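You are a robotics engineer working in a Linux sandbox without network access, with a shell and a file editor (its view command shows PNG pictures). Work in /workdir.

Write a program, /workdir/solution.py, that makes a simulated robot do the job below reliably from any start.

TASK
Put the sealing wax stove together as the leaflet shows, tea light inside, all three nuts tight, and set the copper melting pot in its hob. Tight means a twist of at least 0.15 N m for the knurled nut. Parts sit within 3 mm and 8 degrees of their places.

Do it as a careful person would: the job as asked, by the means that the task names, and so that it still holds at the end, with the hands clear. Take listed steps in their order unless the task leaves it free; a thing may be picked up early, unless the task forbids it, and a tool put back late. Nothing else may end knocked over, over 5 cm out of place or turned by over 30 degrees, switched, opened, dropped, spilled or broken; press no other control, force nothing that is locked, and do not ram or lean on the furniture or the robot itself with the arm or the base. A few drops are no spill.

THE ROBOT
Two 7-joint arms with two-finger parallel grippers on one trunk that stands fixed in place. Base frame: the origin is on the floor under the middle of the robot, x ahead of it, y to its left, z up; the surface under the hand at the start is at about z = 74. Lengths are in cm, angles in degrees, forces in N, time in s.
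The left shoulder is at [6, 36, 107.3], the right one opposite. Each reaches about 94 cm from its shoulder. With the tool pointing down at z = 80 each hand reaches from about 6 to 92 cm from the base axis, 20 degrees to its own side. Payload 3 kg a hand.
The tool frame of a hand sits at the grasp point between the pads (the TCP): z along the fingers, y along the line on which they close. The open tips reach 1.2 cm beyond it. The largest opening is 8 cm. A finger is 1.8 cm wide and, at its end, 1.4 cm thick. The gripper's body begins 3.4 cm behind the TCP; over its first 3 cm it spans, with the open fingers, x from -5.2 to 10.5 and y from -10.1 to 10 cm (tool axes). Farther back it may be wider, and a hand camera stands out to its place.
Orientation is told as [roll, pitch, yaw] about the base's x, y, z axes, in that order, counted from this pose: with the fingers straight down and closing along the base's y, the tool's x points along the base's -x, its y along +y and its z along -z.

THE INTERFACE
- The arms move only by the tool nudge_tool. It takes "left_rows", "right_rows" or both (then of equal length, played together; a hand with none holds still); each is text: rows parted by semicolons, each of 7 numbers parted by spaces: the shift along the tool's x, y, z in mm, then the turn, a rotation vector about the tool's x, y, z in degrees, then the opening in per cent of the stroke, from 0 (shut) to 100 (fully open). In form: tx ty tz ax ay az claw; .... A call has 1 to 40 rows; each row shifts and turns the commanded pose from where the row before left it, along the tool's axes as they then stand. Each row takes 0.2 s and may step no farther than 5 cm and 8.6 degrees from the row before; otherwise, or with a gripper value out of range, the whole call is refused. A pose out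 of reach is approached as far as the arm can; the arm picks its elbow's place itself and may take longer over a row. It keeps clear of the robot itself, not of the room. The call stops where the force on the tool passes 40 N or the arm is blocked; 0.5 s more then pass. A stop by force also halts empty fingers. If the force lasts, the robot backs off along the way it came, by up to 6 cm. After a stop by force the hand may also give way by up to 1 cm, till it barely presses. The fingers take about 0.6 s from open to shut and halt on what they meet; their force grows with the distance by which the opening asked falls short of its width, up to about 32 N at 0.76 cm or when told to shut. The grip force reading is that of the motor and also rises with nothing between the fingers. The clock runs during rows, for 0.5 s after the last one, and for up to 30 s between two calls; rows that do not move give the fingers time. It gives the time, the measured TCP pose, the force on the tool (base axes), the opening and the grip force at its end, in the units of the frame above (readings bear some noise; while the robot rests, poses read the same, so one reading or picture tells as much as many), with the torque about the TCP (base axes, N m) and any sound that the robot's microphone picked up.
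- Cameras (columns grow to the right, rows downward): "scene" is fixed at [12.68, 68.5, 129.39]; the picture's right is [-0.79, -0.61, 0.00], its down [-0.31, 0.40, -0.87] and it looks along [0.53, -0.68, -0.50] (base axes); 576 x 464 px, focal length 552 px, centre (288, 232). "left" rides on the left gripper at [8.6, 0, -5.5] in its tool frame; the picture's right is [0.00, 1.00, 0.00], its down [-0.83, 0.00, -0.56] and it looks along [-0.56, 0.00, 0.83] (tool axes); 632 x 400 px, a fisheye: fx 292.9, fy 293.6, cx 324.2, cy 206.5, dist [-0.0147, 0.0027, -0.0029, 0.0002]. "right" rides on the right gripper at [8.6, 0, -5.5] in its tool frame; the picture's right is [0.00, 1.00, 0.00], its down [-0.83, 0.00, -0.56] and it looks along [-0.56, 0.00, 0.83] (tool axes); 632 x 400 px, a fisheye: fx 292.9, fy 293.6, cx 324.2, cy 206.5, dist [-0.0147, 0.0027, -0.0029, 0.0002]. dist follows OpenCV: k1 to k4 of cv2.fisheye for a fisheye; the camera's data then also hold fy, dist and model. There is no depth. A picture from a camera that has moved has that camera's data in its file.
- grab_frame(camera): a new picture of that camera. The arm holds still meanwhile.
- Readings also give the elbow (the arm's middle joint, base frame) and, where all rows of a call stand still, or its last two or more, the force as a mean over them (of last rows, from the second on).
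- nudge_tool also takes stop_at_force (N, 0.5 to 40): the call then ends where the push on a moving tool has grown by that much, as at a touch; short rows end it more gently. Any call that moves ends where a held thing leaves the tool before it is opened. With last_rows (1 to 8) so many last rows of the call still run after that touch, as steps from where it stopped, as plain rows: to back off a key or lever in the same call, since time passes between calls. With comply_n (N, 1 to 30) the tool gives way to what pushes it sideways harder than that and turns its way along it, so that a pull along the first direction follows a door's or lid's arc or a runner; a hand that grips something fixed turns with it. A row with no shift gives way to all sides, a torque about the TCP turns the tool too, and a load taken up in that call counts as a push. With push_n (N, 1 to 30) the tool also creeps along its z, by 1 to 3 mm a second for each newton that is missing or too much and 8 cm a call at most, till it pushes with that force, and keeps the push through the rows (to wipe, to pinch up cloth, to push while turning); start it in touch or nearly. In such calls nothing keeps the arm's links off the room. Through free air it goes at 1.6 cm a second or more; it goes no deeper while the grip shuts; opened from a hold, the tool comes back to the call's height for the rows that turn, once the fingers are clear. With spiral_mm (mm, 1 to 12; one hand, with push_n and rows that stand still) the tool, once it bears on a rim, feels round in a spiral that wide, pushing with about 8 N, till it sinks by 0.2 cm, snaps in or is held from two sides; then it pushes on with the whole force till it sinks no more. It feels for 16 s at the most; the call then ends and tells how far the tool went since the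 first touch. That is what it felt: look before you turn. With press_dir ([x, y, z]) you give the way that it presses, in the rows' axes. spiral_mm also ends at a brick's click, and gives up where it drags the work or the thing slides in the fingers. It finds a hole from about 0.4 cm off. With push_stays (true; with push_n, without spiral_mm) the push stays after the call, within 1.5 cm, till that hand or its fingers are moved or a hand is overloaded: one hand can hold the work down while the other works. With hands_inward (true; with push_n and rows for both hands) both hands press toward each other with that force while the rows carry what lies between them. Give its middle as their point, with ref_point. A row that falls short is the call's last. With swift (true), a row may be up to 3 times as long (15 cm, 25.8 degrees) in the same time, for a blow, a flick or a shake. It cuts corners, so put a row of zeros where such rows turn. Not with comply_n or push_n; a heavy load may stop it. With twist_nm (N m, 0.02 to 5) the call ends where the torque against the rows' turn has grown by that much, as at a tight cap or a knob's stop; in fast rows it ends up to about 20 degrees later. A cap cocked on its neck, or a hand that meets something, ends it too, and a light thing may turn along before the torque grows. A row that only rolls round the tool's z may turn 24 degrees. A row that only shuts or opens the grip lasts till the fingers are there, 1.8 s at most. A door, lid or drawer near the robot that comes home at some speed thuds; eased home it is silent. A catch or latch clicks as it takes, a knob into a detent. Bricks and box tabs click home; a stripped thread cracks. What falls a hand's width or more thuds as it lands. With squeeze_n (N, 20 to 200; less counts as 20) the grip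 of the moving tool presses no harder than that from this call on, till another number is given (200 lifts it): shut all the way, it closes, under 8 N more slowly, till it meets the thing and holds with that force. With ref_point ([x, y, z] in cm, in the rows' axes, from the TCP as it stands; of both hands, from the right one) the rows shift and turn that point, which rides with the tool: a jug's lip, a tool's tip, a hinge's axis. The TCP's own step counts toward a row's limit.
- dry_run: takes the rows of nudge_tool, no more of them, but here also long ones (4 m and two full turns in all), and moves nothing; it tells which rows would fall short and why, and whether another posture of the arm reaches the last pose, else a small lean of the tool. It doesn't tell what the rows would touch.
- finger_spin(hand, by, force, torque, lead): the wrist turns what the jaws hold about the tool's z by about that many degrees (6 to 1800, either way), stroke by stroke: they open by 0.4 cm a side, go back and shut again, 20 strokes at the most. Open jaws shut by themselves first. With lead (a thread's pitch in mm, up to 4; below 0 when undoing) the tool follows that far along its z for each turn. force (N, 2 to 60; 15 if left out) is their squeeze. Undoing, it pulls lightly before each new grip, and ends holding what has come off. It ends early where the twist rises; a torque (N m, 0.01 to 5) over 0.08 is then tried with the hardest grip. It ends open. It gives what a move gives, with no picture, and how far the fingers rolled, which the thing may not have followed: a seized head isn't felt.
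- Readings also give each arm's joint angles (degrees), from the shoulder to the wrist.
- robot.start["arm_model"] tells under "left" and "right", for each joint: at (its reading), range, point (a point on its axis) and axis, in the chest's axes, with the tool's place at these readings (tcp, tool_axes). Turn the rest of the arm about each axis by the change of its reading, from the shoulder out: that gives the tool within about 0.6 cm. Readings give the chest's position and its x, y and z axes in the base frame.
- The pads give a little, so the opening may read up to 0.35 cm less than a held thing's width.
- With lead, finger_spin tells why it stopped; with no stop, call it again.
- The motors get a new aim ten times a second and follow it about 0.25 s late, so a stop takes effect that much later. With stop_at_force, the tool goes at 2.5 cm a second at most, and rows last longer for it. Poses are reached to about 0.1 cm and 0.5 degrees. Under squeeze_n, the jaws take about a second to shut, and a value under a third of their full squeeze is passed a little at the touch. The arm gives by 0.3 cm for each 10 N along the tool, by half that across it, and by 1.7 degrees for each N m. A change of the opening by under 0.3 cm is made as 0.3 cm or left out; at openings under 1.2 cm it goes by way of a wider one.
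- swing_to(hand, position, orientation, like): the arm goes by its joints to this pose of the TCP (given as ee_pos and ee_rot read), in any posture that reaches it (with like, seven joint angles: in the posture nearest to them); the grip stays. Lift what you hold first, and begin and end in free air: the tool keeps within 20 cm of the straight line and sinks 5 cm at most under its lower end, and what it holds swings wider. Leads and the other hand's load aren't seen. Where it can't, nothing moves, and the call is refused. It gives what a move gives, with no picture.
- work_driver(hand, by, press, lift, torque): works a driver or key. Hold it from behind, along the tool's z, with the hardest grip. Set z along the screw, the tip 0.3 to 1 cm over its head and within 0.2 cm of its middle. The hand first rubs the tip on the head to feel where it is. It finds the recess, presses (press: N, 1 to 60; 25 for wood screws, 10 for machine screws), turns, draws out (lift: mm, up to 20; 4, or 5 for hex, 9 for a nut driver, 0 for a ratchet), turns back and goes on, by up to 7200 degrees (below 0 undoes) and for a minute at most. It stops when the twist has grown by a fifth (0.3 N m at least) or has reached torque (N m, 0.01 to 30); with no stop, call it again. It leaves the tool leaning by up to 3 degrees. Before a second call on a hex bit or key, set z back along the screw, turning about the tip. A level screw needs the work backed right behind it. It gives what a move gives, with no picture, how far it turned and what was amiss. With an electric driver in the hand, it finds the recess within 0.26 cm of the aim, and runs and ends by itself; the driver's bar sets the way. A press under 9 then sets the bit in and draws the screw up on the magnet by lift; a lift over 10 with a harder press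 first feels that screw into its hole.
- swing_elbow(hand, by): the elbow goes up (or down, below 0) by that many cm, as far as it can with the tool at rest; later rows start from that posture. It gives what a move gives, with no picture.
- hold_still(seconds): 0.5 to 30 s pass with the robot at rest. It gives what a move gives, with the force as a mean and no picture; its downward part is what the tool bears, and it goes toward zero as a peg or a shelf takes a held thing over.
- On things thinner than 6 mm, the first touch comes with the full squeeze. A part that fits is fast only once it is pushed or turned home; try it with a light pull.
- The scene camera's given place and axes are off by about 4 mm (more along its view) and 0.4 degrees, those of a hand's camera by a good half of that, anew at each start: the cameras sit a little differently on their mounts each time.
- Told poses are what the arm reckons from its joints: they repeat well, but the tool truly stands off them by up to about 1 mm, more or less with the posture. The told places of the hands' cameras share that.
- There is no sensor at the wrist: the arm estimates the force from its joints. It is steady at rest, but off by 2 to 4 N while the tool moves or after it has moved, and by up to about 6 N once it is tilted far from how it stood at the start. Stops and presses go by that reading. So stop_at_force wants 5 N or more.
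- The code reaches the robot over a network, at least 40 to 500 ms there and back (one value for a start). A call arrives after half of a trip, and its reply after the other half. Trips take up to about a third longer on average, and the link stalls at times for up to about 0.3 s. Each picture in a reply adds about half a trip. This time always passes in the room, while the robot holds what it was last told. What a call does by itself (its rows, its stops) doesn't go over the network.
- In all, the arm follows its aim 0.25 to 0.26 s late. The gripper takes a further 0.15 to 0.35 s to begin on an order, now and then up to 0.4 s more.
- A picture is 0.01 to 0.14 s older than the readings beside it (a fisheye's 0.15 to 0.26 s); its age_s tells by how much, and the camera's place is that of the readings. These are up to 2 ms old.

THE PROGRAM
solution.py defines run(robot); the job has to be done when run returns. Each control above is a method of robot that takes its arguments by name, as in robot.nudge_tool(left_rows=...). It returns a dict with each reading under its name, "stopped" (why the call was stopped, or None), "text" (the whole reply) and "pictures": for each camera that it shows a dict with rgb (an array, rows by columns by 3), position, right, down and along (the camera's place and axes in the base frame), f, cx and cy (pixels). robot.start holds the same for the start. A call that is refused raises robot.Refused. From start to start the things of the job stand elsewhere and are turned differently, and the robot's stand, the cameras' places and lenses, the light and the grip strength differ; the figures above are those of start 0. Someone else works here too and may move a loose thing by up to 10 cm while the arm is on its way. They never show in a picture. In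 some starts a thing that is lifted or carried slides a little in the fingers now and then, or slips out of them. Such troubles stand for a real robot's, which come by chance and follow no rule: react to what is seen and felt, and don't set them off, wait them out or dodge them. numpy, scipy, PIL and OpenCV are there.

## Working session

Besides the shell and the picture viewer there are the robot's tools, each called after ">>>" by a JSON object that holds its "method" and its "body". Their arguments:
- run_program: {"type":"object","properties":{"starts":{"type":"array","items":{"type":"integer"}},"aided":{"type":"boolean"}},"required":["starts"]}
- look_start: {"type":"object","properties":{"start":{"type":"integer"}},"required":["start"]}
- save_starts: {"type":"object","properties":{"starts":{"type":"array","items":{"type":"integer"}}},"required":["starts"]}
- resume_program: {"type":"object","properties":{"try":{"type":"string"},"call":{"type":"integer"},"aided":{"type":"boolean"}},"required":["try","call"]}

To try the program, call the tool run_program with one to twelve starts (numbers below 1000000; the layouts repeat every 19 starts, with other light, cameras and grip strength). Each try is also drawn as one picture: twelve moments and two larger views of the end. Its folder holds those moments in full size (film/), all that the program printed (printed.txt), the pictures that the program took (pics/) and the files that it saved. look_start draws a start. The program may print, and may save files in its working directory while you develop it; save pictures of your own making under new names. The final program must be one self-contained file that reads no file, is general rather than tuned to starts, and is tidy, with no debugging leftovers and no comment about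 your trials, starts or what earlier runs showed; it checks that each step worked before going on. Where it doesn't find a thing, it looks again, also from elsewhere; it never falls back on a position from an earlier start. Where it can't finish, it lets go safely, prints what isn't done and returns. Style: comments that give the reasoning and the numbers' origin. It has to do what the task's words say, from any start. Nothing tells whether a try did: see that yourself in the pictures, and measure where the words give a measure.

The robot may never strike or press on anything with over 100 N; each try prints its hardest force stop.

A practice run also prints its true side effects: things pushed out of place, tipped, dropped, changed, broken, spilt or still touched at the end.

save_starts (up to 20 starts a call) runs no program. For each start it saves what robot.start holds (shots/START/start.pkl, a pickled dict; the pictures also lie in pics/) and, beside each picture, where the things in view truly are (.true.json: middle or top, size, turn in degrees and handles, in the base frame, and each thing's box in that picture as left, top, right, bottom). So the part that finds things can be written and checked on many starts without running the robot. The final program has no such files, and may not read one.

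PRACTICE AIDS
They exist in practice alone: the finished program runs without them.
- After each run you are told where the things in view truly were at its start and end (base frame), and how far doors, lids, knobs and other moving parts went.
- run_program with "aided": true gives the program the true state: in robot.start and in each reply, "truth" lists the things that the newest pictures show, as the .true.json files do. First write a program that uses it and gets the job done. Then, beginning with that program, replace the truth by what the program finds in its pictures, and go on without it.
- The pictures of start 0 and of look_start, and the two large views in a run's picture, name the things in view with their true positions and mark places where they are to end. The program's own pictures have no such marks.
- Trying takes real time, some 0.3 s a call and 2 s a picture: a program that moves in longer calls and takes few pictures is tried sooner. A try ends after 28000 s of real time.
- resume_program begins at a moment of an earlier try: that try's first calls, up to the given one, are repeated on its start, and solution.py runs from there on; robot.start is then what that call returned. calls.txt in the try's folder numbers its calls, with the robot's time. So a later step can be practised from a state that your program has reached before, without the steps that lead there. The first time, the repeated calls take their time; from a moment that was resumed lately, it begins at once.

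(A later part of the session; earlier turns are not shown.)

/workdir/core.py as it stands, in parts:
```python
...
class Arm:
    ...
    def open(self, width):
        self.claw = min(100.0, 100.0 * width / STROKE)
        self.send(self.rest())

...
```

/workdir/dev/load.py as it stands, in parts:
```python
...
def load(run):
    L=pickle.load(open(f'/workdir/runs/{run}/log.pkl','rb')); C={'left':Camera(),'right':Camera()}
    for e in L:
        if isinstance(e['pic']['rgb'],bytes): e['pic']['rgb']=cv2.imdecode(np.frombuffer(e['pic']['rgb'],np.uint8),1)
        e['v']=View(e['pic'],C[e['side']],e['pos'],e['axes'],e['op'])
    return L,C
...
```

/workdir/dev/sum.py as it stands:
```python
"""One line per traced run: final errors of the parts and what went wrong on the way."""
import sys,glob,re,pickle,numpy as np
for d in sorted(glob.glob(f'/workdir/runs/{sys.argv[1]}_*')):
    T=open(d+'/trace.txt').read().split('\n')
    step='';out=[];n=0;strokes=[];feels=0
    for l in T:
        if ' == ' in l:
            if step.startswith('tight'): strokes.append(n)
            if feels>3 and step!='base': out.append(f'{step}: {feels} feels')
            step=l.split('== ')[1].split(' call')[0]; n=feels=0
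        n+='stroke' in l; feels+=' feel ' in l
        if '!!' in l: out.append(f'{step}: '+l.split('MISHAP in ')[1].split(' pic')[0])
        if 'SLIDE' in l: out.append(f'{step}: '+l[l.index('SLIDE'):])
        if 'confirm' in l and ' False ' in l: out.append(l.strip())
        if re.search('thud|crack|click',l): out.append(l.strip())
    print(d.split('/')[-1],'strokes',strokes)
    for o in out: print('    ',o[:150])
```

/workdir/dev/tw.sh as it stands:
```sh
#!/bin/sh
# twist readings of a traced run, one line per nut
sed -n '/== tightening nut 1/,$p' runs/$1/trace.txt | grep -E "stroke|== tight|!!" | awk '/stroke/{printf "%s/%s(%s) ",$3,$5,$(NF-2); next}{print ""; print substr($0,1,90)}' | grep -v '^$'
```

>>> {"method": "run_program", "body": {"starts": [75,77,81,82,83,84,85,86,87,88,89,90], "aided": true}}

```text
start 75: the program ran to its end; ended at 1412 s after 771 calls; force stops 0; side effects: none; picture: runs/039_start75/film.png
truly, at the start (base frame, cm): stove base middle [76.0, -9.7, 79.0], turned -164.0 degrees; tea light middle [75.3, -36.1, 75.7], turned 102.0 degrees; brass pillar middle [51.3, 17.9, 76.3], turned -53.0 degrees; brass pillar middle [80.1, 6.9, 77.2], turned 95.0 degrees; brass pillar middle [67.3, 26.3, 77.2], turned 110.0 degrees; hob plate middle [63.1, 10.0, 76.5], turned -90.0 degrees; copper melting pot middle [62.2, -24.4, 76.2], turned 58.0 degrees; knurled nut middle [53.5, 3.1, 74.9], turned 14.0 degrees; knurled nut middle [73.7, -28.7, 75.6], turned -36.0 degrees; knurled nut middle [56.1, -34.4, 75.6], turned -172.0 degrees; stove work board middle [69.2, -8.0, 75.1], turned -90.0 degrees
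truly, at the end (base frame, cm): stove base middle [61.4, -8.1, 79.0], turned -165.0 degrees; tea light middle [61.5, -8.1, 77.4], turned 87.0 degrees; brass pillar middle [56.9, -6.9, 79.4], turned -81.0 degrees; brass pillar middle [64.6, -4.9, 79.4], turned 79.0 degrees; brass pillar middle [62.6, -12.5, 79.4], turned 77.0 degrees; hob plate middle [61.3, -8.1, 81.9], turned -45.0 degrees; copper melting pot middle [61.3, -8.1, 82.5], turned 60.0 degrees; knurled nut middle [64.7, -4.9, 82.8], turned 14.0 degrees; knurled nut middle [57.0, -6.9, 82.8], turned -26.0 degrees; knurled nut middle [62.6, -12.6, 82.8], turned -154.0 degrees; stove work board middle [69.2, -8.0, 75.1], turned -90.0 degrees
The stove is built.
min right elbow y -38.0 at call 448; swings 21

start 77: the program ran to its end; ended at 1350 s after 832 calls; force stops 0; side effects: none; picture: runs/039_start77/film.png
truly, at the start (base frame, cm): stove base middle [82.7, 0.0, 79.0], turned 61.0 degrees; tea light middle [66.5, -19.4, 75.7], turned -94.0 degrees; brass pillar middle [79.8, 28.4, 77.2], turned 77.0 degrees; brass pillar middle [84.0, 25.5, 77.2], turned -50.0 degrees; brass pillar middle [79.8, 13.7, 77.2], turned -103.0 degrees; hob plate middle [69.5, 22.8, 76.5], turned -94.0 degrees; copper melting pot middle [78.9, -19.0, 76.2], turned -101.0 degrees; knurled nut middle [67.0, -2.6, 75.6], turned 128.0 degrees; knurled nut middle [59.8, -28.0, 75.6], turned 150.0 degrees; knurled nut middle [67.4, -11.9, 75.6], turned -154.0 degrees; stove work board middle [74.3, 4.5, 75.1], turned -94.0 degrees
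truly, at the end (base frame, cm): stove base middle [66.4, 1.2, 79.0], turned 59.0 degrees; tea light middle [66.4, 1.3, 77.4], turned -19.0 degrees; brass pillar middle [66.3, -3.3, 79.4], turned 36.0 degrees; brass pillar middle [62.5, 3.6, 79.4], turned -66.0 degrees; brass pillar middle [70.4, 3.4, 79.4], turned -120.0 degrees; hob plate middle [66.4, 1.2, 81.9], turned -61.0 degrees; copper melting pot middle [66.3, 1.2, 82.5], turned -27.0 degrees; knurled nut middle [62.4, 3.6, 82.8], turned 47.0 degrees; knurled nut middle [66.3, -3.4, 82.8], turned 144.0 degrees; knurled nut middle [70.4, 3.5, 82.8], turned 152.0 degrees
The stove is built.
min right elbow y -37.6 at call 727; swings 18

start 81: the program ran to its end; ended at 1479 s after 804 calls; force stops 0; side effects: none; picture: runs/039_start81/film.png
truly, at the start (base frame, cm): stove base middle [78.1, 0.6, 79.0], turned -109.0 degrees; tea light middle [70.5, -20.9, 75.7], turned 127.0 degrees; brass pillar middle [75.4, 30.4, 77.2], turned 98.0 degrees; brass pillar middle [51.6, 32.7, 76.3], turned 39.0 degrees; brass pillar middle [61.5, -1.8, 77.2], turned 103.0 degrees; hob plate middle [63.0, 17.0, 76.5], turned -90.0 degrees; copper melting pot middle [72.9, -32.2, 76.2], turned -71.0 degrees; knurled nut middle [64.3, -11.3, 75.6], turned 110.0 degrees; knurled nut middle [60.7, -19.9, 75.6], turned 152.0 degrees; knurled nut middle [72.8, -26.3, 75.6], turned 177.0 degrees; stove work board middle [69.0, -1.0, 75.1], turned -90.0 degrees
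truly, at the end (base frame, cm): stove base middle [70.6, 0.2, 79.0], turned -122.0 degrees; tea light middle [70.7, 0.3, 77.4], turned 171.0 degrees; brass pillar middle [66.6, -1.9, 79.4], turned -116.0 degrees; brass pillar middle [74.5, -2.2, 79.4], turned -8.0 degrees; brass pillar middle [70.8, 4.8, 79.4], turned 84.0 degrees; hob plate middle [70.7, 0.2, 81.9], turned -122.0 degrees; copper melting pot middle [70.7, 0.3, 82.5], turned -46.0 degrees; knurled nut middle [70.8, 4.8, 82.8], turned 52.0 degrees; knurled nut middle [66.6, -1.9, 82.8], turned 123.0 degrees; knurled nut middle [74.6, -2.2, 82.8], turned 99.0 degrees
pillar 2: the part slipped out of the fingers
pillar 2: the part slipped out of the fingers
melting pot: the pot is no longer where it was seen
The stove is built.
min right elbow y -37.3 at call 133; swings 18

start 82: the program ran to its end; ended at 1224 s after 829 calls; force stops 0; side effects: none; picture: runs/039_start82/film.png
truly, at the start (base frame, cm): stove base middle [63.5, 8.4, 79.0], turned -92.0 degrees; tea light middle [68.0, -23.9, 75.7], turned -24.0 degrees; brass pillar middle [79.8, 24.1, 77.2], turned -164.0 degrees; brass pillar middle [75.2, 5.0, 77.2], turned -119.0 degrees; brass pillar middle [51.6, 5.4, 76.3], turned -150.0 degrees; hob plate middle [65.0, 26.3, 76.5], turned -92.0 degrees; copper melting pot middle [75.2, -16.5, 76.2], turned -13.0 degrees; knurled nut middle [67.2, -6.5, 75.6], turned 39.0 degrees; knurled nut middle [55.3, -17.5, 75.6], turned 52.0 degrees; knurled nut middle [58.2, -27.3, 75.6], turned 62.0 degrees; stove work board middle [70.3, 8.1, 75.1], turned -92.0 degrees
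truly, at the end (base frame, cm): stove base middle [63.5, 8.4, 79.0], turned -96.0 degrees; tea light middle [63.6, 8.4, 77.4], turned 15.0 degrees; brass pillar middle [68.0, 7.9, 79.4], turned 160.0 degrees; brass pillar middle [61.7, 12.5, 79.4], turned -95.0 degrees; brass pillar middle [60.8, 4.7, 79.4], turned -168.0 degrees; hob plate middle [63.6, 8.4, 81.9], turned -97.0 degrees; copper melting pot middle [63.6, 8.5, 82.5], turned 26.0 degrees; knurled nut middle [61.7, 12.6, 82.8], turned -1.0 degrees; knurled nut middle [60.8, 4.7, 82.8], turned 40.0 degrees; knurled nut middle [68.1, 7.9, 82.8], turned 50.0 degrees; stove work board middle [70.3, 8.1, 75.1], turned -92.0 degrees
tea light: the tea light has been moved
pillar 3: the pillar does not sit in its place
The stove is built.
min right elbow y -37.3 at call 516; swings 17

start 83: the program ran to its end; ended at 1215 s after 660 calls; force stops 0; side effects: none; picture: runs/039_start83/film.png
truly, at the start (base frame, cm): stove base middle [67.2, 4.0, 79.0], turned -90.0 degrees; tea light middle [59.8, -12.7, 75.7], turned 152.0 degrees; brass pillar middle [84.1, 11.9, 77.2], turned 110.0 degrees; brass pillar middle [58.6, 29.4, 76.3], turned 156.0 degrees; brass pillar middle [78.5, 32.5, 77.2], turned -105.0 degrees; hob plate middle [68.0, 22.0, 76.5], turned -90.0 degrees; copper melting pot middle [80.3, -25.2, 76.2], turned 61.0 degrees; knurled nut middle [71.0, -5.8, 75.6], turned 65.0 degrees; knurled nut middle [70.9, -27.9, 75.6], turned -168.0 degrees; knurled nut middle [82.5, -18.9, 75.6], turned 117.0 degrees; stove work board middle [74.0, 4.0, 75.1], turned -90.0 degrees
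truly, at the end (base frame, cm): stove base middle [67.4, 4.0, 79.0], turned -98.0 degrees; tea light middle [67.4, 4.0, 77.4], turned 175.0 degrees; brass pillar middle [71.9, 3.4, 79.4], turned 117.0 degrees; brass pillar middle [65.7, 8.2, 79.4], turned 120.0 degrees; brass pillar middle [64.6, 0.4, 79.4], turned -147.0 degrees; hob plate middle [67.4, 4.0, 81.9], turned 23.0 degrees; copper melting pot middle [67.5, 4.1, 82.5], turned 39.0 degrees; knurled nut middle [72.0, 3.4, 82.8], turned -48.0 degrees; knurled nut middle [64.6, 0.4, 82.8], turned -168.0 degrees; knurled nut middle [65.6, 8.3, 82.8], turned 85.0 degrees
The stove is built.
min right elbow y -38.2 at call 362; swings 15

start 84: the program ran to its end; ended at 1111 s after 736 calls; force stops 0; side effects: none; picture: runs/039_start84/film.png
truly, at the start (base frame, cm): stove base middle [76.2, -6.7, 79.0], turned 19.0 degrees; tea light middle [75.7, -30.8, 75.7], turned -28.0 degrees; brass pillar middle [53.1, 16.8, 76.3], turned -115.0 degrees; brass pillar middle [60.3, 32.8, 77.2], turned 0.0 degrees; brass pillar middle [58.8, 28.5, 77.2], turned 73.0 degrees; hob plate middle [63.0, 17.0, 76.5], turned -90.0 degrees; copper melting pot middle [56.0, -24.1, 76.2], turned 83.0 degrees; knurled nut middle [74.5, 4.7, 75.6], turned 111.0 degrees; knurled nut middle [62.2, -17.6, 75.6], turned 143.0 degrees; knurled nut middle [75.3, -23.1, 75.6], turned 12.0 degrees; stove work board middle [69.0, -1.0, 75.1], turned -90.0 degrees; folding board middle [75.0, 10.0, 67.8], turned -90.0 degrees
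truly, at the end (base frame, cm): stove base middle [61.2, -1.0, 79.0], turned 18.0 degrees; tea light middle [61.2, -1.0, 77.4], turned 21.0 degrees; brass pillar middle [59.8, 3.3, 79.4], turned -131.0 degrees; brass pillar middle [65.8, -2.0, 79.4], turned -30.0 degrees; brass pillar middle [58.2, -4.4, 79.4], turned -3.0 degrees; hob plate middle [61.3, -1.0, 81.9], turned -102.0 degrees; copper melting pot middle [61.3, -1.0, 82.5], turned 56.0 degrees; knurled nut middle [59.8, 3.4, 82.8], turned 171.0 degrees; knurled nut middle [58.1, -4.4, 82.8], turned 104.0 degrees; knurled nut middle [65.7, -1.9, 82.8], turned 2.0 degrees
The stove is built.
min right elbow y -38.6 at call 55; swings 21

start 85: the program ran to its end; ended at 1297 s after 728 calls; force stops 0; side effects: none; picture: runs/039_start85/film.png
truly, at the start (base frame, cm): stove base middle [79.3, 2.7, 79.0], turned 99.0 degrees; tea light middle [60.2, -19.5, 75.7], turned 159.0 degrees; brass pillar middle [56.3, 15.4, 76.3], turned 22.0 degrees; brass pillar middle [64.5, 7.9, 77.2], turned -157.0 degrees; brass pillar middle [83.5, 18.0, 77.2], turned 92.0 degrees; hob plate middle [69.6, 25.4, 76.5], turned -92.0 degrees; copper melting pot middle [73.1, -28.7, 76.2], turned -121.0 degrees; knurled nut middle [76.9, 15.3, 75.6], turned 26.0 degrees; knurled nut middle [64.3, -25.1, 75.6], turned 108.0 degrees; knurled nut middle [67.3, -14.1, 75.6], turned -126.0 degrees; stove work board middle [75.0, 7.2, 75.1], turned -92.0 degrees
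truly, at the end (base frame, cm): stove base middle [67.1, -1.4, 79.0], turned 94.0 degrees; tea light middle [67.1, -1.4, 77.4], turned 154.0 degrees; brass pillar middle [62.6, -1.7, 79.4], turned 0.0 degrees; brass pillar middle [69.2, 2.7, 79.4], turned -104.0 degrees; brass pillar middle [69.7, -5.2, 79.4], turned 78.0 degrees; hob plate middle [67.2, -1.5, 81.9], turned -147.0 degrees; copper melting pot middle [67.2, -1.4, 82.5], turned -118.0 degrees; knurled nut middle [62.5, -1.7, 82.8], turned -17.0 degrees; knurled nut middle [69.7, -5.3, 82.8], turned 107.0 degrees; knurled nut middle [69.2, 2.7, 82.8], turned 174.0 degrees; stove work board middle [75.0, 7.2, 75.1], turned -92.0 degrees
The stove is built.
min right elbow y -38.0 at call 512; swings 17

start 86: the program ran to its end; ended at 1273 s after 775 calls; force stops 0; side effects: none; picture: runs/039_start86/film.png
truly, at the start (base frame, cm): stove base middle [56.4, -13.2, 79.0], turned -120.0 degrees; tea light middle [65.4, -42.0, 75.7], turned 45.0 degrees; brass pillar middle [71.2, 17.0, 77.2], turned -76.0 degrees; brass pillar middle [56.5, 20.8, 77.2], turned 70.0 degrees; brass pillar middle [62.9, 20.1, 77.2], turned 63.0 degrees; hob plate middle [61.6, 3.7, 76.5], turned -88.0 degrees; copper melting pot middle [59.1, -47.9, 76.2], turned 169.0 degrees; knurled nut middle [72.2, -5.4, 75.6], turned -138.0 degrees; knurled nut middle [56.8, -39.0, 75.6], turned -49.0 degrees; knurled nut middle [68.7, -49.4, 75.6], turned 25.0 degrees; stove work board middle [68.3, -14.0, 75.1], turned -88.0 degrees
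truly, at the end (base frame, cm): stove base middle [60.8, -14.3, 79.0], turned -123.0 degrees; tea light middle [60.8, -14.4, 77.4], turned 72.0 degrees; brass pillar middle [61.0, -9.8, 79.4], turned -122.0 degrees; brass pillar middle [56.7, -16.5, 79.4], turned 29.0 degrees; hob plate middle [60.8, -14.4, 81.9], turned -123.0 degrees; copper melting pot middle [60.8, -14.3, 82.5], turned -149.0 degrees; knurled nut middle [61.0, -9.8, 82.8], turned 40.0 degrees; knurled nut middle [56.7, -16.4, 82.8], turned -65.0 degrees; knurled nut middle [64.6, -16.9, 82.8], turned 22.0 degrees; stove work board middle [68.4, -14.0, 75.1], turned -88.0 degrees; blue tape gun middle [71.3, 60.7, 76.9], turned 5.0 degrees
The stove is built.
min right elbow y -39.3 at call 405; swings 23

start 87: the program ran to its end; ended at 1228 s after 795 calls; force stops 0; side effects: none; picture: runs/039_start87/film.png
truly, at the start (base frame, cm): stove base middle [73.4, -3.3, 79.0], turned -85.0 degrees; tea light middle [76.6, -22.2, 75.7], turned -101.0 degrees; brass pillar middle [63.2, -7.9, 77.2], turned 25.0 degrees; brass pillar middle [72.8, 6.9, 77.2], turned 10.0 degrees; brass pillar middle [52.6, 24.1, 76.3], turned -29.0 degrees; hob plate middle [63.7, 12.5, 76.5], turned -90.0 degrees; copper melting pot middle [62.0, -28.5, 76.2], turned 103.0 degrees; knurled nut middle [71.4, -17.1, 75.6], turned -81.0 degrees; knurled nut middle [75.9, -33.3, 75.6], turned 51.0 degrees; knurled nut middle [69.4, -40.6, 75.6], turned 18.0 degrees; stove work board middle [69.6, -5.5, 75.1], turned -90.0 degrees
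truly, at the end (base frame, cm): stove base middle [61.9, -5.2, 79.0], turned -89.0 degrees; tea light middle [61.9, -5.2, 77.4], turned -56.0 degrees; brass pillar middle [66.4, -5.1, 79.4], turned 64.0 degrees; brass pillar middle [59.6, -1.2, 79.4], turned 4.0 degrees; brass pillar middle [59.7, -9.2, 79.4], turned -66.0 degrees; hob plate middle [61.9, -5.2, 81.9], turned -90.0 degrees; copper melting pot middle [61.9, -5.2, 82.5], turned 148.0 degrees; knurled nut middle [66.5, -5.1, 82.8], turned -168.0 degrees; knurled nut middle [59.6, -1.2, 82.8], turned 52.0 degrees; knurled nut middle [59.6, -9.2, 82.8], turned 22.0 degrees; stove work board middle [69.7, -5.5, 75.1], turned -90.0 degrees
The stove is built.
min right elbow y -37.8 at call 445; swings 19

start 88: the program ran to its end; ended at 123 s after 73 calls; force stops 0; side effects: stove nut is still touched; picture: runs/039_start88/film.png
truly, at the start (base frame, cm): stove base middle [78.4, -0.4, 79.0], turned 5.0 degrees; tea light middle [67.5, -30.0, 75.7], turned 149.0 degrees; brass pillar middle [73.0, 33.4, 77.2], turned -171.0 degrees; brass pillar middle [69.1, -1.6, 77.2], turned -94.0 degrees; brass pillar middle [78.0, 20.0, 77.2], turned 119.0 degrees; hob plate middle [68.8, 20.5, 76.5], turned -90.0 degrees; copper melting pot middle [77.9, -32.3, 76.2], turned -2.0 degrees; knurled nut middle [81.3, 12.2, 75.6], turned -90.0 degrees; knurled nut middle [59.5, -24.3, 75.1], turned -106.0 degrees; knurled nut middle [59.5, -16.1, 75.1], turned 52.0 degrees; stove work board middle [74.8, 2.5, 75.1], turned -90.0 degrees
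truly, at the end (base frame, cm): stove base middle [78.4, -0.4, 79.0], turned 5.0 degrees; tea light middle [67.5, -30.0, 75.7], turned 149.0 degrees; brass pillar middle [73.0, 33.4, 77.2], turned -171.0 degrees; brass pillar middle [69.1, -1.6, 77.2], turned -94.0 degrees; brass pillar middle [78.0, 20.0, 77.2], turned 119.0 degrees; hob plate middle [68.8, 20.5, 76.5], turned -90.0 degrees; copper melting pot middle [77.9, -32.3, 76.2], turned -2.0 degrees; knurled nut middle [81.3, 12.2, 75.6], turned -90.0 degrees; knurled nut middle [58.6, -23.3, 89.2], turned -141.0 degrees; knurled nut middle [59.5, -16.1, 75.1], turned 52.0 degrees; stove work board middle [74.8, 2.5, 75.1], turned -90.0 degrees
base: the hand did not get to its place
base: the hand did not get to its place
base: the hand did not get to its place
base: the hand did not get to its place
base: the hand did not get to its place
base: the hand did not get to its place
taking the hands away: the hand did not get to its place
Not done: base, tea light, pillar 1, pillar 2, pillar 3, hob plate, nut 1, running down nut 1, nut 2, running down nut 2, nut 3, running down nut 3, tightening nut 1, tightening nut 2, tightening nut 3, melting pot
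min right elbow y -36.2 at call 6; swings 2

start 89: the program ran to its end; ended at 1275 s after 737 calls; force stops 0; side effects: none; picture: runs/039_start89/film.png
truly, at the start (base frame, cm): stove base middle [60.1, -0.9, 79.0], turned -30.0 degrees; tea light middle [59.0, -29.5, 75.7], turned -137.0 degrees; brass pillar middle [76.9, 18.3, 77.2], turned -31.0 degrees; brass pillar middle [71.8, 26.8, 77.2], turned 29.0 degrees; brass pillar middle [58.4, 33.4, 77.2], turned 3.0 degrees; hob plate middle [62.8, 20.0, 76.5], turned -89.0 degrees; copper melting pot middle [74.6, -30.1, 76.2], turned -49.0 degrees; knurled nut middle [72.7, -9.0, 75.6], turned 53.0 degrees; knurled nut middle [73.1, -17.1, 75.6], turned 12.0 degrees; knurled nut middle [67.5, -29.9, 75.6], turned -99.0 degrees; stove work board middle [69.1, 2.1, 75.1], turned -89.0 degrees
truly, at the end (base frame, cm): stove base middle [61.6, 0.2, 79.0], turned -38.0 degrees; tea light middle [61.6, 0.2, 77.4], turned -143.0 degrees; brass pillar middle [64.4, 3.8, 79.4], turned -56.0 degrees; brass pillar middle [57.1, 0.8, 79.4], turned -1.0 degrees; brass pillar middle [63.3, -4.0, 79.4], turned -35.0 degrees; hob plate middle [61.6, 0.2, 81.9], turned -158.0 degrees; copper melting pot middle [61.6, 0.1, 82.5], turned 5.0 degrees; knurled nut middle [64.4, 3.8, 82.8], turned -66.0 degrees; knurled nut middle [57.1, 0.8, 82.8], turned -16.0 degrees; knurled nut middle [63.4, -4.1, 82.8], turned -114.0 degrees
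pillar 2: the part slipped out of the fingers
The stove is built.
min right elbow y -37.4 at call 67; swings 26

start 90: the program ran to its end; ended at 1105 s after 722 calls; force stops 0; side effects: none; picture: runs/039_start90/film.png
truly, at the start (base frame, cm): stove base middle [71.7, -11.8, 79.0], turned 84.0 degrees; tea light middle [55.2, -30.8, 75.7], turned 90.0 degrees; brass pillar middle [65.9, 23.7, 77.2], turned -120.0 degrees; brass pillar middle [74.5, 25.8, 77.2], turned 105.0 degrees; brass pillar middle [63.1, 0.2, 77.2], turned 112.0 degrees; hob plate middle [62.5, 9.3, 76.5], turned -89.0 degrees; copper melting pot middle [72.2, -38.7, 76.2], turned 160.0 degrees; knurled nut middle [78.4, 0.1, 75.6], turned -72.0 degrees; knurled nut middle [57.3, -43.5, 75.6], turned 32.0 degrees; knurled nut middle [69.7, -44.1, 75.6], turned -175.0 degrees; stove work board middle [68.9, -8.6, 75.1], turned -89.0 degrees
truly, at the end (base frame, cm): stove base middle [61.4, -12.5, 79.0], turned 78.0 degrees; tea light middle [61.4, -12.4, 77.4], turned 78.0 degrees; brass pillar middle [56.9, -11.5, 79.4], turned -170.0 degrees; brass pillar middle [62.8, -16.8, 79.4], turned 68.0 degrees; brass pillar middle [64.5, -9.1, 79.4], turned 120.0 degrees; hob plate middle [61.4, -12.5, 81.9], turned -162.0 degrees; copper melting pot middle [61.4, -12.5, 82.5], turned 149.0 degrees; knurled nut middle [64.4, -9.0, 82.8], turned -121.0 degrees; knurled nut middle [56.9, -11.5, 82.8], turned 22.0 degrees; knurled nut middle [62.8, -16.8, 82.8], turned 140.0 degrees; stove work board middle [69.0, -8.6, 75.1], turned -89.0 degrees; blue tape gun middle [71.4, 65.7, 76.9], turned 5.0 degrees
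The stove is built.
min right elbow y -37.8 at call 321; swings 27
```

```bash
cd /workdir && python dev/sum.py 039
```

```text
039_start75 strokes [12, 15, 18]
039_start77 strokes [42, 14, 11]
039_start81 strokes [16, 11, 11]
     pillar 1: SLIDE [ 0.04 -0.01  0.99] err [0.01 0.08 0.03] tilt 0/0
     pillar 2: send the part slipped out of the fingers
     321.1  confirm ('pillar', 1) False 0.13 [-0.37 -0.12 -0.84]
     pillar 2: send the part slipped out of the fingers
     395.9  confirm ('pillar', 1) False 0.16 [-0.13 -0.73 -1.88]
     nut 1: 4 feels
     melting pot: examine the pot is no longer where it was seen
039_start82 strokes [10, 11, 22]
     tea light: pick the tea light has been moved
     372.4  confirm ('pillar', 2) False 0.09 [ 0.2  -0.48 -0.9 ]
     pillar 3: mount the pillar does not sit in its place
     pillar 3: 16 feels
039_start83 strokes [14, 12, 16]
039_start84 strokes [14, 12, 18]
039_start85 strokes [14, 18, 12]
     pillar 3: SLIDE [ 0.09 -0.02  0.65] err [ 0.04 -0.03  0.1 ] tilt 0/0
039_start86 strokes [15, 16, 12]
     tea light: SLIDE [-0.02 -0.    0.31] err [0.13 0.06 0.01] tilt 0/0
     nut 2: 5 feels
039_start87 strokes [21, 14, 17]
     pillar 2: 4 feels
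039_start88 strokes []
     base: move the hand did not get to its place
     base: move the hand did not get to its place
     base: move the hand did not get to its place
     base: move the hand did not get to its place
     base: move the hand did not get to its place
     base: move the hand did not get to its place
     base: move the hand did not get to its place
039_start89 strokes [12, 11, 10]
     pillar 2: send the part slipped out of the fingers
     341.3  confirm ('pillar', 1) False 0.04 [-0.15 -0.38  0.05]
039_start90 strokes [10, 10, 10]
```

```bash
cd /workdir && cut -c1-260 runs/039_start88/trace.txt; python - <<'E'
import pickle,numpy as np
E=pickle.load(open('/workdir/runs/039_start88/arms.pkl','rb'))
for e in E[-40:-18]: print(e[0],e[1],e[2],e[3]['right_ee_pos'],e[3]['right_ee_rot'],e[3]['right_joint angles'],e[3]['right_elbow'])
E
```

```text
   0.0 == base call 0
  18.3   elbow left [34.82, 26.6, 119.48]
  31.5 calib [array([-0.22,  0.01, -0.31, -0.38,  0.31,  0.04]), array([-0.24,  0.21,  0.09, -0.15,  0.28,  0.2 ])] err [-0.07  0.06  0.05] tilt 0/0 dyaw -0.8
  31.5 survey pla(69,20|0.83) tea(67,-30|0.93) pot(78,-32|0.82) nut(60,-24|0.82 t58) nut(60,-16|0.85 t58) pil(69,-2|0.77) pil(73,33|0.79) nut(81,12|0.57) pil(78,20|0.71)
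  31.5  site [66.88 -0.13 74.9 ] base [78.33 -0.34 74.9 ]
  31.5   elbow right [34.29, -25.89, 120.11]
  69.5  examine right nut [ 60.   -24.23  74.72] err [-0.06  0.08  0.04] tilt 53/49
  69.5  pick nut [ 58.61 -24.2   75.86] [  0.    48.   178.55]
  88.7  picked, hover support 0.89
  90.8   #40 ['right hand out of reach, approached as far as the arm can: row 3 (row 3: joint 5, 6 at its end (1 is at the shoulder); short by 0.5 cm and 6.0 degrees)']
  92.3   #41 ['right hand out of reach, approached as far as the arm can: row 1 (row 1: joint 5, 6 at its end (1 is at the shoulder); short by 0.3 cm and 3.0 degrees)']
  93.2   #42 ['right hand out of reach, approached as far as the arm can: row 1 (row 1: joint 5, 6 at its end (1 is at the shoulder); short by 0.3 cm and 3.0 degrees)']
  94.0 !! MISHAP in move the hand did not get to its place pic 12 call 42 [(array([ 56.06,  36.06, 102.01]), array([ 0. , -0.1, -0.4]), 8.0), (array([ 61.05, -24.58,  79.91]), array([ -0.3,  12.1, 178.6]), 2.39)]
  94.0   #43 ['right hand out of reach, approached as far as the arm can: row 2 (row 2: joint 5, 6 at its end (1 is at the shoulder); short by 0.8 cm and 1.0 degrees)']
  95.0   #44 ['right hand out of reach, approached as far as the arm can: row 2 (row 2: joint 5, 6 at its end (1 is at the shoulder); short by 0.8 cm and 1.0 degrees)']
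  96.0   #45 ['right hand out of reach, approached as far as the arm can: row 2 (row 2: joint 5, 6 at its end (1 is at the shoulder); short by 1.5 cm and 1.0 degrees)']
  97.0 !! MISHAP in move the hand did not get to its place pic 12 call 45 [(array([ 56.07,  36.06, 102.  ]), array([ 0. , -0.1, -0.4]), 8.0), (array([ 60.7 , -24.67,  83.06]), array([ -0.8,  13.1, 178.5]), 2.39)]
  97.0   #46 ['right hand out of reach, approached as far as the arm can: row 2 (row 2: joint 5, 6 at its end (1 is at the shoulder); short by 1.0 cm and 0.0 degrees)']
  98.0   #47 ['right hand out of reach, approached as far as the arm can: row 2 (row 2: joint 5, 6 at its end (1 is at the shoulder); short by 1.5 cm and 1.0 degrees)']
  99.0   #48 ['right hand out of reach, approached as far as the arm can: row 2 (row 2: joint 5, 6 at its end (1 is at the shoulder); short by 1.3 cm and 1.0 degrees)']
 100.0 !! MISHAP in move the hand did not get to its place pic 12 call 48 [(array([ 56.07,  36.05, 102.  ]), array([ 0. , -0.1, -0.4]), 8.0), (array([ 60.39, -24.76,  85.01]), array([ -1. ,  14.5, 178.5]), 2.39)]
 100.0   #49 ['right hand out of reach, approached as far as the arm can: row 2 (row 2: joint 5, 6 at its end (1 is at the shoulder); short by 0.9 cm and 1.0 degrees)']
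 101.0   #50 ['right hand out of reach, approached as far as the arm can: row 2 (row 2: joint 5, 6 at its end (1 is at the shoulder); short by 0.9 cm and 1.0 degrees)']
 102.0   #51 ['right hand out of reach, approached as far as the arm can: row 1 (row 1: joint 5, 6 at its end (1 is at the shoulder); short by 0.8 cm and 1.0 degrees)']
 102.9 !! MISHAP in move the hand did not get to its place pic 12 call 51 [(array([ 56.06,  36.06, 102.01]), array([ 0. , -0.1, -0.4]), 8.0), (array([ 60.05, -24.84,  87.21]), array([ -1.2,  15.9, 178.4]), 2.39)]
 104.3   #54 ['right hand out of reach, approached as far as the arm can: row 2 (row 2: joint 5, 6 at its end (1 is at the shoulder); short by 0.5 cm and 4.0 degrees)']
 105.5   #55 ['right hand out of reach, approached as far as the arm can: row 2 (row 2: joint 5, 6 at its end (1 is at the shoulder); short by 1.0 cm and 8.0 degrees)']
 106.5   #56 ['right hand out of reach, approached as far as the arm can: row 2 (row 2: joint 5, 6 at its end (1 is at the shoulder); short by 1.0 cm and 8.0 degrees)']
 107.5   #57 ['right hand out of reach, approached as far as the arm can: row 2 (row 2: joint 5, 6 at its end (1 is at the shoulder); short by 1.0 cm and 8.0 degrees)']
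 108.5   #58 ['right hand out of reach, approached as far as the arm can: row 1 (row 1: joint 5, 6 at its end (1 is at the shoulder); short by 0.3 cm and 2.0 degrees)']
 109.3   #59 ['right hand out of reach, approached as far as the arm can: row 1 (row 1: joint 5, 6 at its end (1 is at the shoulder); short by 0.3 cm and 2.0 degrees)']
 110.3   #60 ['right hand out of reach, approached as far as the arm can: row 2 (row 2: joint 5, 6 at its end (1 is at the shoulder); short by 0.7 cm and 6.0 degrees)']
 111.3   #61 ['right hand out of reach, approached as far as the arm can: row 2 (row 2: joint 5, 6 at its end (1 is at the shoulder); short by 0.7 cm and 6.0 degrees)']
 112.3 !! MISHAP in move the hand did not get to its place pic 13 call 61 [(array([ 57.53,  32.02, 101.97]), array([0.1, 0. , 7.6]), 8.0), (array([ 58.8 , -23.58,  89.42]), array([ -3.8,  17.8, 157.5]), 2.39)]
 113.4   #64 ['right hand out of reach, approached as far as the arm can: row 2 (row 2: joint 5, 6 at its end (1 is at the shoulder); short by 0.6 cm and 6.0 degrees)']
 114.6   #65 ['right hand out of reach, approached as far as the arm can: row 2 (row 2: joint 5, 6 at its end (1 is at the shoulder); short by 0.6 cm and 6.0 degrees)']
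 115.6   #66 ['right hand out of reach, approached as far as the arm can: row 1 (row 1: joint 5, 6 at its end (1 is at the shoulder); short by 0.3 cm and 3.0 degrees)']
 116.4   #67 ['right hand out of reach, approached as far as the arm can: row 1 (row 1: joint 5, 6 at its end (1 is at the shoulder); short by 0.2 cm and 3.0 degrees)']
 117.2   #68 ['right hand out of reach, approached as far as the arm can: row 1 (row 1: joint 5, 6 at its end (1 is at the shoulder); short by 0.3 cm and 3.0 degrees)']
 118.0   #69 ['right hand out of reach, approached as far as the arm can: row 1 (row 1: joint 5, 6 at its end (1 is at the shoulder); short by 0.3 cm and 3.0 degrees)']
 118.8 !! MISHAP in move the hand did not get to its place pic 14 call 69 [(array([ 56.  ,  29.96, 102.03]), array([0. , 0.1, 0.2]), 8.0), (array([ 58.02, -23.13,  90.81]), array([ -6.6,  18.6, 146.7]), 2.39)]
 120.2   #71 ['right hand out of reach, approached as far as the arm can: row 1 (row 1: joint 5, 6 at its end (1 is at the shoulder); short by 0.5 cm and 3.0 degrees)']
 121.1   #72 ['right hand out of reach, approached as far as the arm can: row 1 (row 1: joint 5, 6 at its end (1 is at the shoulder); short by 1.3 cm and 3.0 degrees)']
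 121.9   #73 ['right hand out of reach, approached as far as the arm can: row 1 (row 1: joint 5, 6 at its end (1 is at the shoulder); short by 1.3 cm and 3.0 degrees)']
 122.7 !! MISHAP in move the hand did not get to its place pic 14 call 73 [(array([ 56.01,  36.02, 101.97]), array([0. , 0.1, 0.2]), 8.0), (array([ 58.19, -23.19,  90.22]), array([ -7. ,  17.4, 146.6]), 2.39)]
31 nudge_tool 74.7 [58.82, -24.14, 87.99] [0.1, 19.2, 55.5] [17.4, 21.9, -1.6, 116.9, -13.8, 57.0, -30.5] [24.6, -30.4, 133.49]
32 nudge_tool 76.9 [58.73, -24.22, 88.09] [-0.2, 30.2, 101.3] [20.8, 18.8, -1.2, 124.4, -40.6, 49.2, -51.3] [22.89, -29.8, 134.49]
33 nudge_tool 79.3 [58.68, -24.17, 87.97] [0.0, 41.5, 149.5] [21.5, 14.2, -6.9, 135.1, -91.2, 26.7, -50.5] [21.01, -31.19, 135.9]
34 nudge_tool 81.7 [58.59, -24.2, 82.02] [-0.2, 47.9, 178.1] [13.3, 22.8, -0.5, 131.4, -152.9, 23.6, -15.0] [25.4, -31.5, 133.2]
36 nudge_tool 85.3 [58.66, -24.24, 75.85] [-0.2, 47.9, 178.6] [13.4, 32.2, 0.2, 128.5, -157.5, 29.5, -9.8] [29.21, -30.49, 129.71]
37 nudge_tool 87.3 [58.65, -24.24, 75.86] [-0.2, 47.9, 178.6] [13.4, 32.1, 0.2, 128.5, -157.5, 29.5, -9.8] [29.1, -30.5, 129.71]
38 nudge_tool 88.7 [58.65, -24.24, 76.87] [-0.2, 47.9, 178.6] [13.5, 30.6, 0.0, 129.1, -157.0, 28.5, -10.4] [28.51, -30.6, 130.3]
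39 nudge_tool 90.8 [60.76, -24.41, 80.17] [0.3, 18.7, 178.8] [39.9, 44.9, -38.8, 104.8, -128.5, -27.2, -28.9] [29.9, -22.8, 125.2]
40 nudge_tool 92.3 [61.12, -24.47, 80.14] [-0.3, 12.1, 178.7] [23.4, 45.5, -16.0, 91.9, -163.9, -32.8, 1.8] [32.7, -26.92, 123.81]
41 nudge_tool 93.2 [61.05, -24.58, 79.99] [-0.3, 12.1, 178.6] [23.3, 45.4, -16.0, 92.2, -163.8, -32.6, 1.6] [32.69, -27.0, 123.8]
42 nudge_tool 94.0 [61.05, -24.58, 79.91] [-0.3, 12.1, 178.6] [23.3, 45.6, -16.0, 92.1, -163.8, -32.5, 1.6] [32.69, -27.0, 123.8]
43 nudge_tool 95.0 [60.87, -24.6, 81.24] [-0.8, 12.4, 178.6] [23.3, 43.6, -16.2, 93.4, -163.7, -32.9, 1.2] [32.19, -27.2, 124.7]
44 nudge_tool 96.0 [60.69, -24.66, 82.4] [-0.8, 13.1, 178.6] [23.9, 41.6, -16.6, 95.0, -163.8, -32.6, 1.1] [31.6, -27.3, 125.71]
45 nudge_tool 97.0 [60.7, -24.67, 83.06] [-0.8, 13.1, 178.5] [24.1, 41.0, -17.0, 95.0, -163.9, -33.2, 1.2] [31.31, -27.3, 126.01]
46 nudge_tool 98.0 [60.6, -24.69, 83.85] [-0.9, 13.8, 178.5] [24.5, 39.5, -17.3, 96.2, -164.0, -32.8, 1.2] [30.9, -27.39, 126.67]
47 nudge_tool 99.0 [60.47, -24.68, 84.51] [-0.9, 13.8, 178.5] [24.9, 38.7, -17.7, 96.5, -164.1, -33.3, 1.3] [30.48, -27.41, 126.99]
48 nudge_tool 100.0 [60.39, -24.76, 85.01] [-1.0, 14.5, 178.5] [25.1, 37.6, -17.9, 97.6, -164.2, -32.6, 1.2] [30.2, -27.52, 127.51]
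49 nudge_tool 101.0 [60.22, -24.75, 86.3] [-1.1, 15.2, 178.5] [25.8, 35.7, -18.6, 98.7, -164.5, -32.7, 1.3] [29.5, -27.6, 128.4]
50 nudge_tool 102.0 [60.26, -24.8, 86.72] [-1.5, 15.5, 178.4] [25.7, 35.1, -18.5, 99.1, -164.3, -32.6, 1.0] [29.31, -27.7, 128.71]
51 nudge_tool 102.9 [60.05, -24.84, 87.21] [-1.2, 15.9, 178.4] [26.4, 34.2, -19.1, 99.9, -164.7, -32.5, 1.5] [28.9, -27.69, 129.09]
52 nudge_tool 104.3 [60.05, -24.83, 87.21] [-1.2, 15.9, 178.4] [26.4, 34.1, -19.1, 99.9, -164.7, -32.5, 1.4] [28.9, -27.69, 129.09]
54 nudge_tool 105.5 [60.0, -24.86, 87.98] [-1.2, 15.9, 178.4] [26.8, 33.4, -19.6, 100.0, -164.8, -33.2, 1.5] [28.61, -27.7, 129.4]
```

```bash
cd /workdir && sed -n '/== pillar 3/,/== hob/p' runs/039_start82/trace.txt | grep -v STOP | cut -c1-150; sed -n '/== pillar 2/,/== pillar 3/p' runs/039_start87/trace.txt | grep -v STOP | cut -c1-150;  sed -n '/== nut 2/,/== running/p' runs/039_start86/trace.txt | grep -v STOP | cut -c1-150; dev/tw.sh 039_start77 | head -2
```

```text
 253.9 == pillar 3 call 144
 259.6  examine left pillar [79.87 24.04 74.9 ] err [ 0.07 -0.06 -0.  ] tilt 0/0
 259.6  pick pillar [79.87 24.04 78.7 ] [  0   0 345]
 267.5  picked, hover support 0.95
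 272.4  watch pic 47 op 1.31  err [ 0.05 -0.05  0.13] tilt 0/0
 272.4  locate 0.88 err [-0.02 -0.01  0.05] tilt 0/0 dyaw -0.9
 278.4   feel True left 5.37 [-0.1  0.3  0.5] [-0.13 -0.06  0.  ]
 278.4  watch pic 48 op 1.31  err [ 0.03 -0.1   0.12] tilt 0/0
 279.9   feel True left 5.27 [ 0.   0.8 -1.3] [-0.23 -0.01  0.02]
 279.9  watch pic 49 op 1.31  err [ 0.03 -0.14  0.12] tilt 0/0
 286.4   feel True left 5.35 [-0.7  0.4  0.1] [-0.23 -0.04 -0.01]
 286.4  watch pic 50 op 1.31  err [ 0.02 -0.05  0.1 ] tilt 0/1
 288.0   feel True left 5.34 [-0.4  0.4 -1.1] [-0.09  0.11  0.06]
 288.0  watch pic 51 op 1.30  err [ 0.03 -0.06  0.09] tilt 0/1
 294.7   feel True left 6.44 [-1.5  0.2  0.7] [-0.18 -0.13  0.  ]
 294.7  watch pic 52 op 1.30  err [ 0.03 -0.03  0.09] tilt 1/1
 301.3   feel True left 6.43 [-0.7 -0.9 -0.6] [-0.06  0.   -0.03]
 301.3  watch pic 53 op 1.30  err [ 0.08 -0.06  0.08] tilt 0/1
 305.7   feel True left 6.45 [-1.3  0.4 -0.8] [-0.11 -0.1   0.01]
 305.7  watch pic 54 op 1.30  err [ 0.09 -0.08  0.1 ] tilt 0/1
 307.3  lowered False [67.86  7.99 88.23] [ -0.4  -0.1 -30.2] high 7.40
 310.7  watch pic 55 op 1.30  err [ 0.02 -0.05  0.04] tilt 0/1
 310.7  locate 0.89 err [-0.09 -0.    0.05] tilt 0/0 dyaw -0.9
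 316.7   feel True left 5.33 [ 0.8 -0.8 -0.4] [-0.17  0.01 -0.05]
 316.7  watch pic 56 op 1.30  err [ 0.02 -0.09  0.08] tilt 0/1
 318.3   feel True left 5.28 [-0.1 -0.5 -1.9] [-0.15  0.09 -0.02]
 318.3  watch pic 57 op 1.30  err [ 0.02 -0.11  0.03] tilt 0/1
 326.1   feel True left 5.32 [-0.9 -0.5  0. ] [-0.17  0.   -0.01]
 326.1  watch pic 58 op 1.30  err [ 0.05 -0.13  0.07] tilt 0/1
 327.7   feel True left 5.32 [-0.7  0.3 -0.6] [-0.17  0.1  -0.03]
 327.7  watch pic 59 op 1.30  err [ 0.05 -0.04  0.07] tilt 0/1
 334.7   feel True left 6.41 [-0.7 -0.9 -1.8] [ 0.    0.   -0.04]
 334.7  watch pic 60 op 1.30  err [ 0.07 -0.08  0.06] tilt 0/1
 341.2   feel True left 6.43 [-1.8 -0.1 -1.2] [-0.15 -0.08  0.04]
 341.2  watch pic 61 op 1.30  err [ 0.04 -0.06  0.08] tilt 0/1
 348.0   feel True left 6.41 [ 0.   0.6 -0.6] [-0.2   0.23  0.07]
 348.0  watch pic 62 op 1.30  err [ 0.1  -0.07  0.06] tilt 0/1
 349.6  lowered False [67.89  8.13 88.29] [ -0.2   0.2 -29.8] high 7.46
 353.9  watch pic 63 op 1.30  err [ 0.08 -0.12  0.05] tilt 0/1
 357.9   feel True left 0.37 [-0.2  0.6 -0.4] [-0.22  0.11  0.01]
 360.9  stood at [76.31 11.53 81.15]
 366.6  inspect left 0.88 [63.44  8.42] 117 err [-0.06  0.02  0.05] tilt 0/0 dyaw -0.0
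 372.4  inspect left 0.93 [63.42  8.4 ] 117 err [-0.08  0.    0.05] tilt 0/0 dyaw -0.1
 372.4  confirm ('pillar', 2) False 0.09 [ 0.2  -0.48 -0.9 ]
 372.4 !! MISHAP in mount the pillar does not sit in its place pic 67 call 242 [(array([62.89,  7.08, 92.  ]), array([   0.3,    0.1, -110.9]), 2.5), 
 372.4   elbow left [26.71, 30.6, 131.89]
 385.1 survey pla(65,26|0.86) pot(75,-17|0.89) nut(67,-7|0.97) nut(58,-27|0.92) nut(55,-18|0.89) pil(76,12|0.84)
 405.6  examine left pillar [76.24 11.57 74.9 ] err [ 0.04 -0.03 -0.  ] tilt 0/0
 405.6  pick pillar [76.24 11.57 78.7 ] [  0   0 345]
 405.6   elbow left [34.21, 29.99, 122.69]
 416.7  picked, hover support 0.94
 421.2  watch pic 75 op 1.38  err [-0.05  0.    0.01] tilt 1/0
 421.2  locate 0.91 err [-0.08  0.06  0.05] tilt 0/0 dyaw -0.2
 430.6   feel True left 0.25 [-0.7  0.7  0. ] [-0.3   0.17 -0.02]
 430.6  watch pic 76 op 1.36  err [ 0.03 -0.06 -0.  ] tilt 0/0
 430.6  lowered True [68.    8.25 80.87] [  0.3  -0.2 -30.2] high -0.00
 436.3   elbow left [27.1, 29.91, 131.39]
 440.5  inspect left 0.87 [63.44  8.44] 117 err [-0.06  0.04  0.05] tilt 0/0 dyaw -0.8
 440.5  confirm ('pillar', 2) True 0.85 [ 0.04  0.05 -0.08]
 440.5 == hob plate call 280
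 275.7 == pillar 2 call 156
 286.3  examine left pillar [72.77  6.83 74.9 ] err [-0.03 -0.07  0.  ] tilt 0/0
 286.3  pick pillar [72.77  6.83 78.7 ] [  0   0 330]
 286.3   elbow left [32.11, 26.59, 124.5]
 297.1  picked, hover support 0.95
 302.2  watch pic 52 op 1.40  err [-0.14 -0.01 -0.04] tilt 0/1
 302.2  locate 0.89 err [-0.03 -0.1   0.05] tilt 0/0 dyaw -0.1
 308.6   feel True left 5.22 [-0.4  2.3 -1.6] [-0.27 -0.19  0.03]
 308.6  watch pic 53 op 1.40  err [-0.07 -0.05 -0.03] tilt 0/0
 310.2   feel True left 5.18 [ 0.4  0.9 -0.7] [-0.11 -0.07  0.02]
 310.2  watch pic 54 op 1.40  err [-0.08 -0.03 -0.07] tilt 0/0
 317.5   feel True left 6.32 [0.9 4.2 0.5] [-0.46 -0.04  0.02]
 317.5  watch pic 55 op 1.40  err [-0.08  0.02 -0.03] tilt 1/0
 326.5   feel True left 0.24 [0.5 1.1 0.4] [-0.18 -0.04  0.  ]
 326.5  watch pic 56 op 1.40  err [-0.09 -0.04 -0.01] tilt 0/0
 326.5  lowered True [58.96 -1.72 80.88] [  0.4  -0.1 -29.6] high -0.01
 335.9  inspect left 0.87 [61.64 -5.56] 5 err [-0.06 -0.06  0.05] tilt 0/0 dyaw 0.1
 335.9  confirm ('pillar', 1) True 0.86 [-0.03  0.06  0.06]
 335.9 == pillar 3 call 196
 547.3 == nut 2 call 304
 556.3  examine right nut [ 56.77 -39.    74.9 ] err [-0.03 -0.    0.  ] tilt 0/0
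 556.3  pick nut [ 56.77 -39.    76.35] [0 0 0]
 568.0  picked, hover support 0.93
 573.7  watch pic 79 op 2.37  err [0.01 0.02 0.02] tilt 0/0
 573.7  locate 0.79 err [ 0.07 -0.03  0.05] tilt 0/0 dyaw -1.1
 578.8   feel True left 0.69 [ 0.9 -0.2  0.1] [-0.13  0.15 -0.16]
 578.8  watch pic 80 op 2.37  err [ 0.03 -0.    0.04] tilt 0/1
 586.4   feel True left 0.75 [1.1 0.5 0.8] [-0.19  0.2  -0.24]
 586.4  watch pic 81 op 2.37  err [ 0.03  0.01 -0.  ] tilt 0/2
 594.3   feel True left 0.74 [1.5 1.3 0.1] [-0.15  0.1  -0.17]
 594.3  watch pic 82 op 2.37  err [ 0.07 -0.03 -0.01] tilt 0/1
 602.1   feel True left 0.75 [0.2 1.1 0.6] [-0.24  0.15 -0.03]
 602.1  watch pic 83 op 2.37  err [ 0.05  0.05 -0.  ] tilt 0/2
 609.9   feel True left 0.25 [2.1 0.6 1.3] [-0.22  0.36  0.05]
 609.9  watch pic 84 op 2.37  err [ 0.06 -0.01 -0.  ] tilt 0/0
 609.9  lowered True [ 56.73 -16.52  84.18] [-0.1  0.  14.9] high -0.00
 619.5  inspect right 0.82 [ 60.68 -14.14] 91 err [-0.02  0.06  0.05] tilt 0/0 dyaw -0.2
 619.5  confirm ('nut', 1) True 0.83 [-0.04 -0.09  0.1 ]
 619.5 == running down nut 2 call 354
 784.9 == tightening nut 1 call 420
70/-0.05(124) 70/0.06(54) 70/-0.07(344) 70/0.07(273) 70/-0.04(203) 70/0.02(133) 70/0.09(95) 70/-0.02(95) 3/0.19(95) 3/0.17(95) 3/0.12(95) 3/0.08(95) 3/0.09(95) 3/0.23(95) 3/0.04(95) 3/0.02(95) 3/-0.12(95) 3/0.17(95) 3/0.40(95) 3/0.16(94) 3/0.17(94) 3/0.16(94) 3/0.23(94) 3/0.18(94) 70/0.07(94) 70/0.20(94) 70/0.10(93) 3/0.24(93) 3/0.16(93) 3/0.22(93) 3/0.16(93) 3/0.07(93) 3/0.21(93) 3/0.06(93) 3/0.09(93) 3/0.05(93) 3/-0.02(93) 3/0.09(93) 3/0.10(93) 3/0.37(93) 3/0.21(93) 70/0.03(92) 
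```

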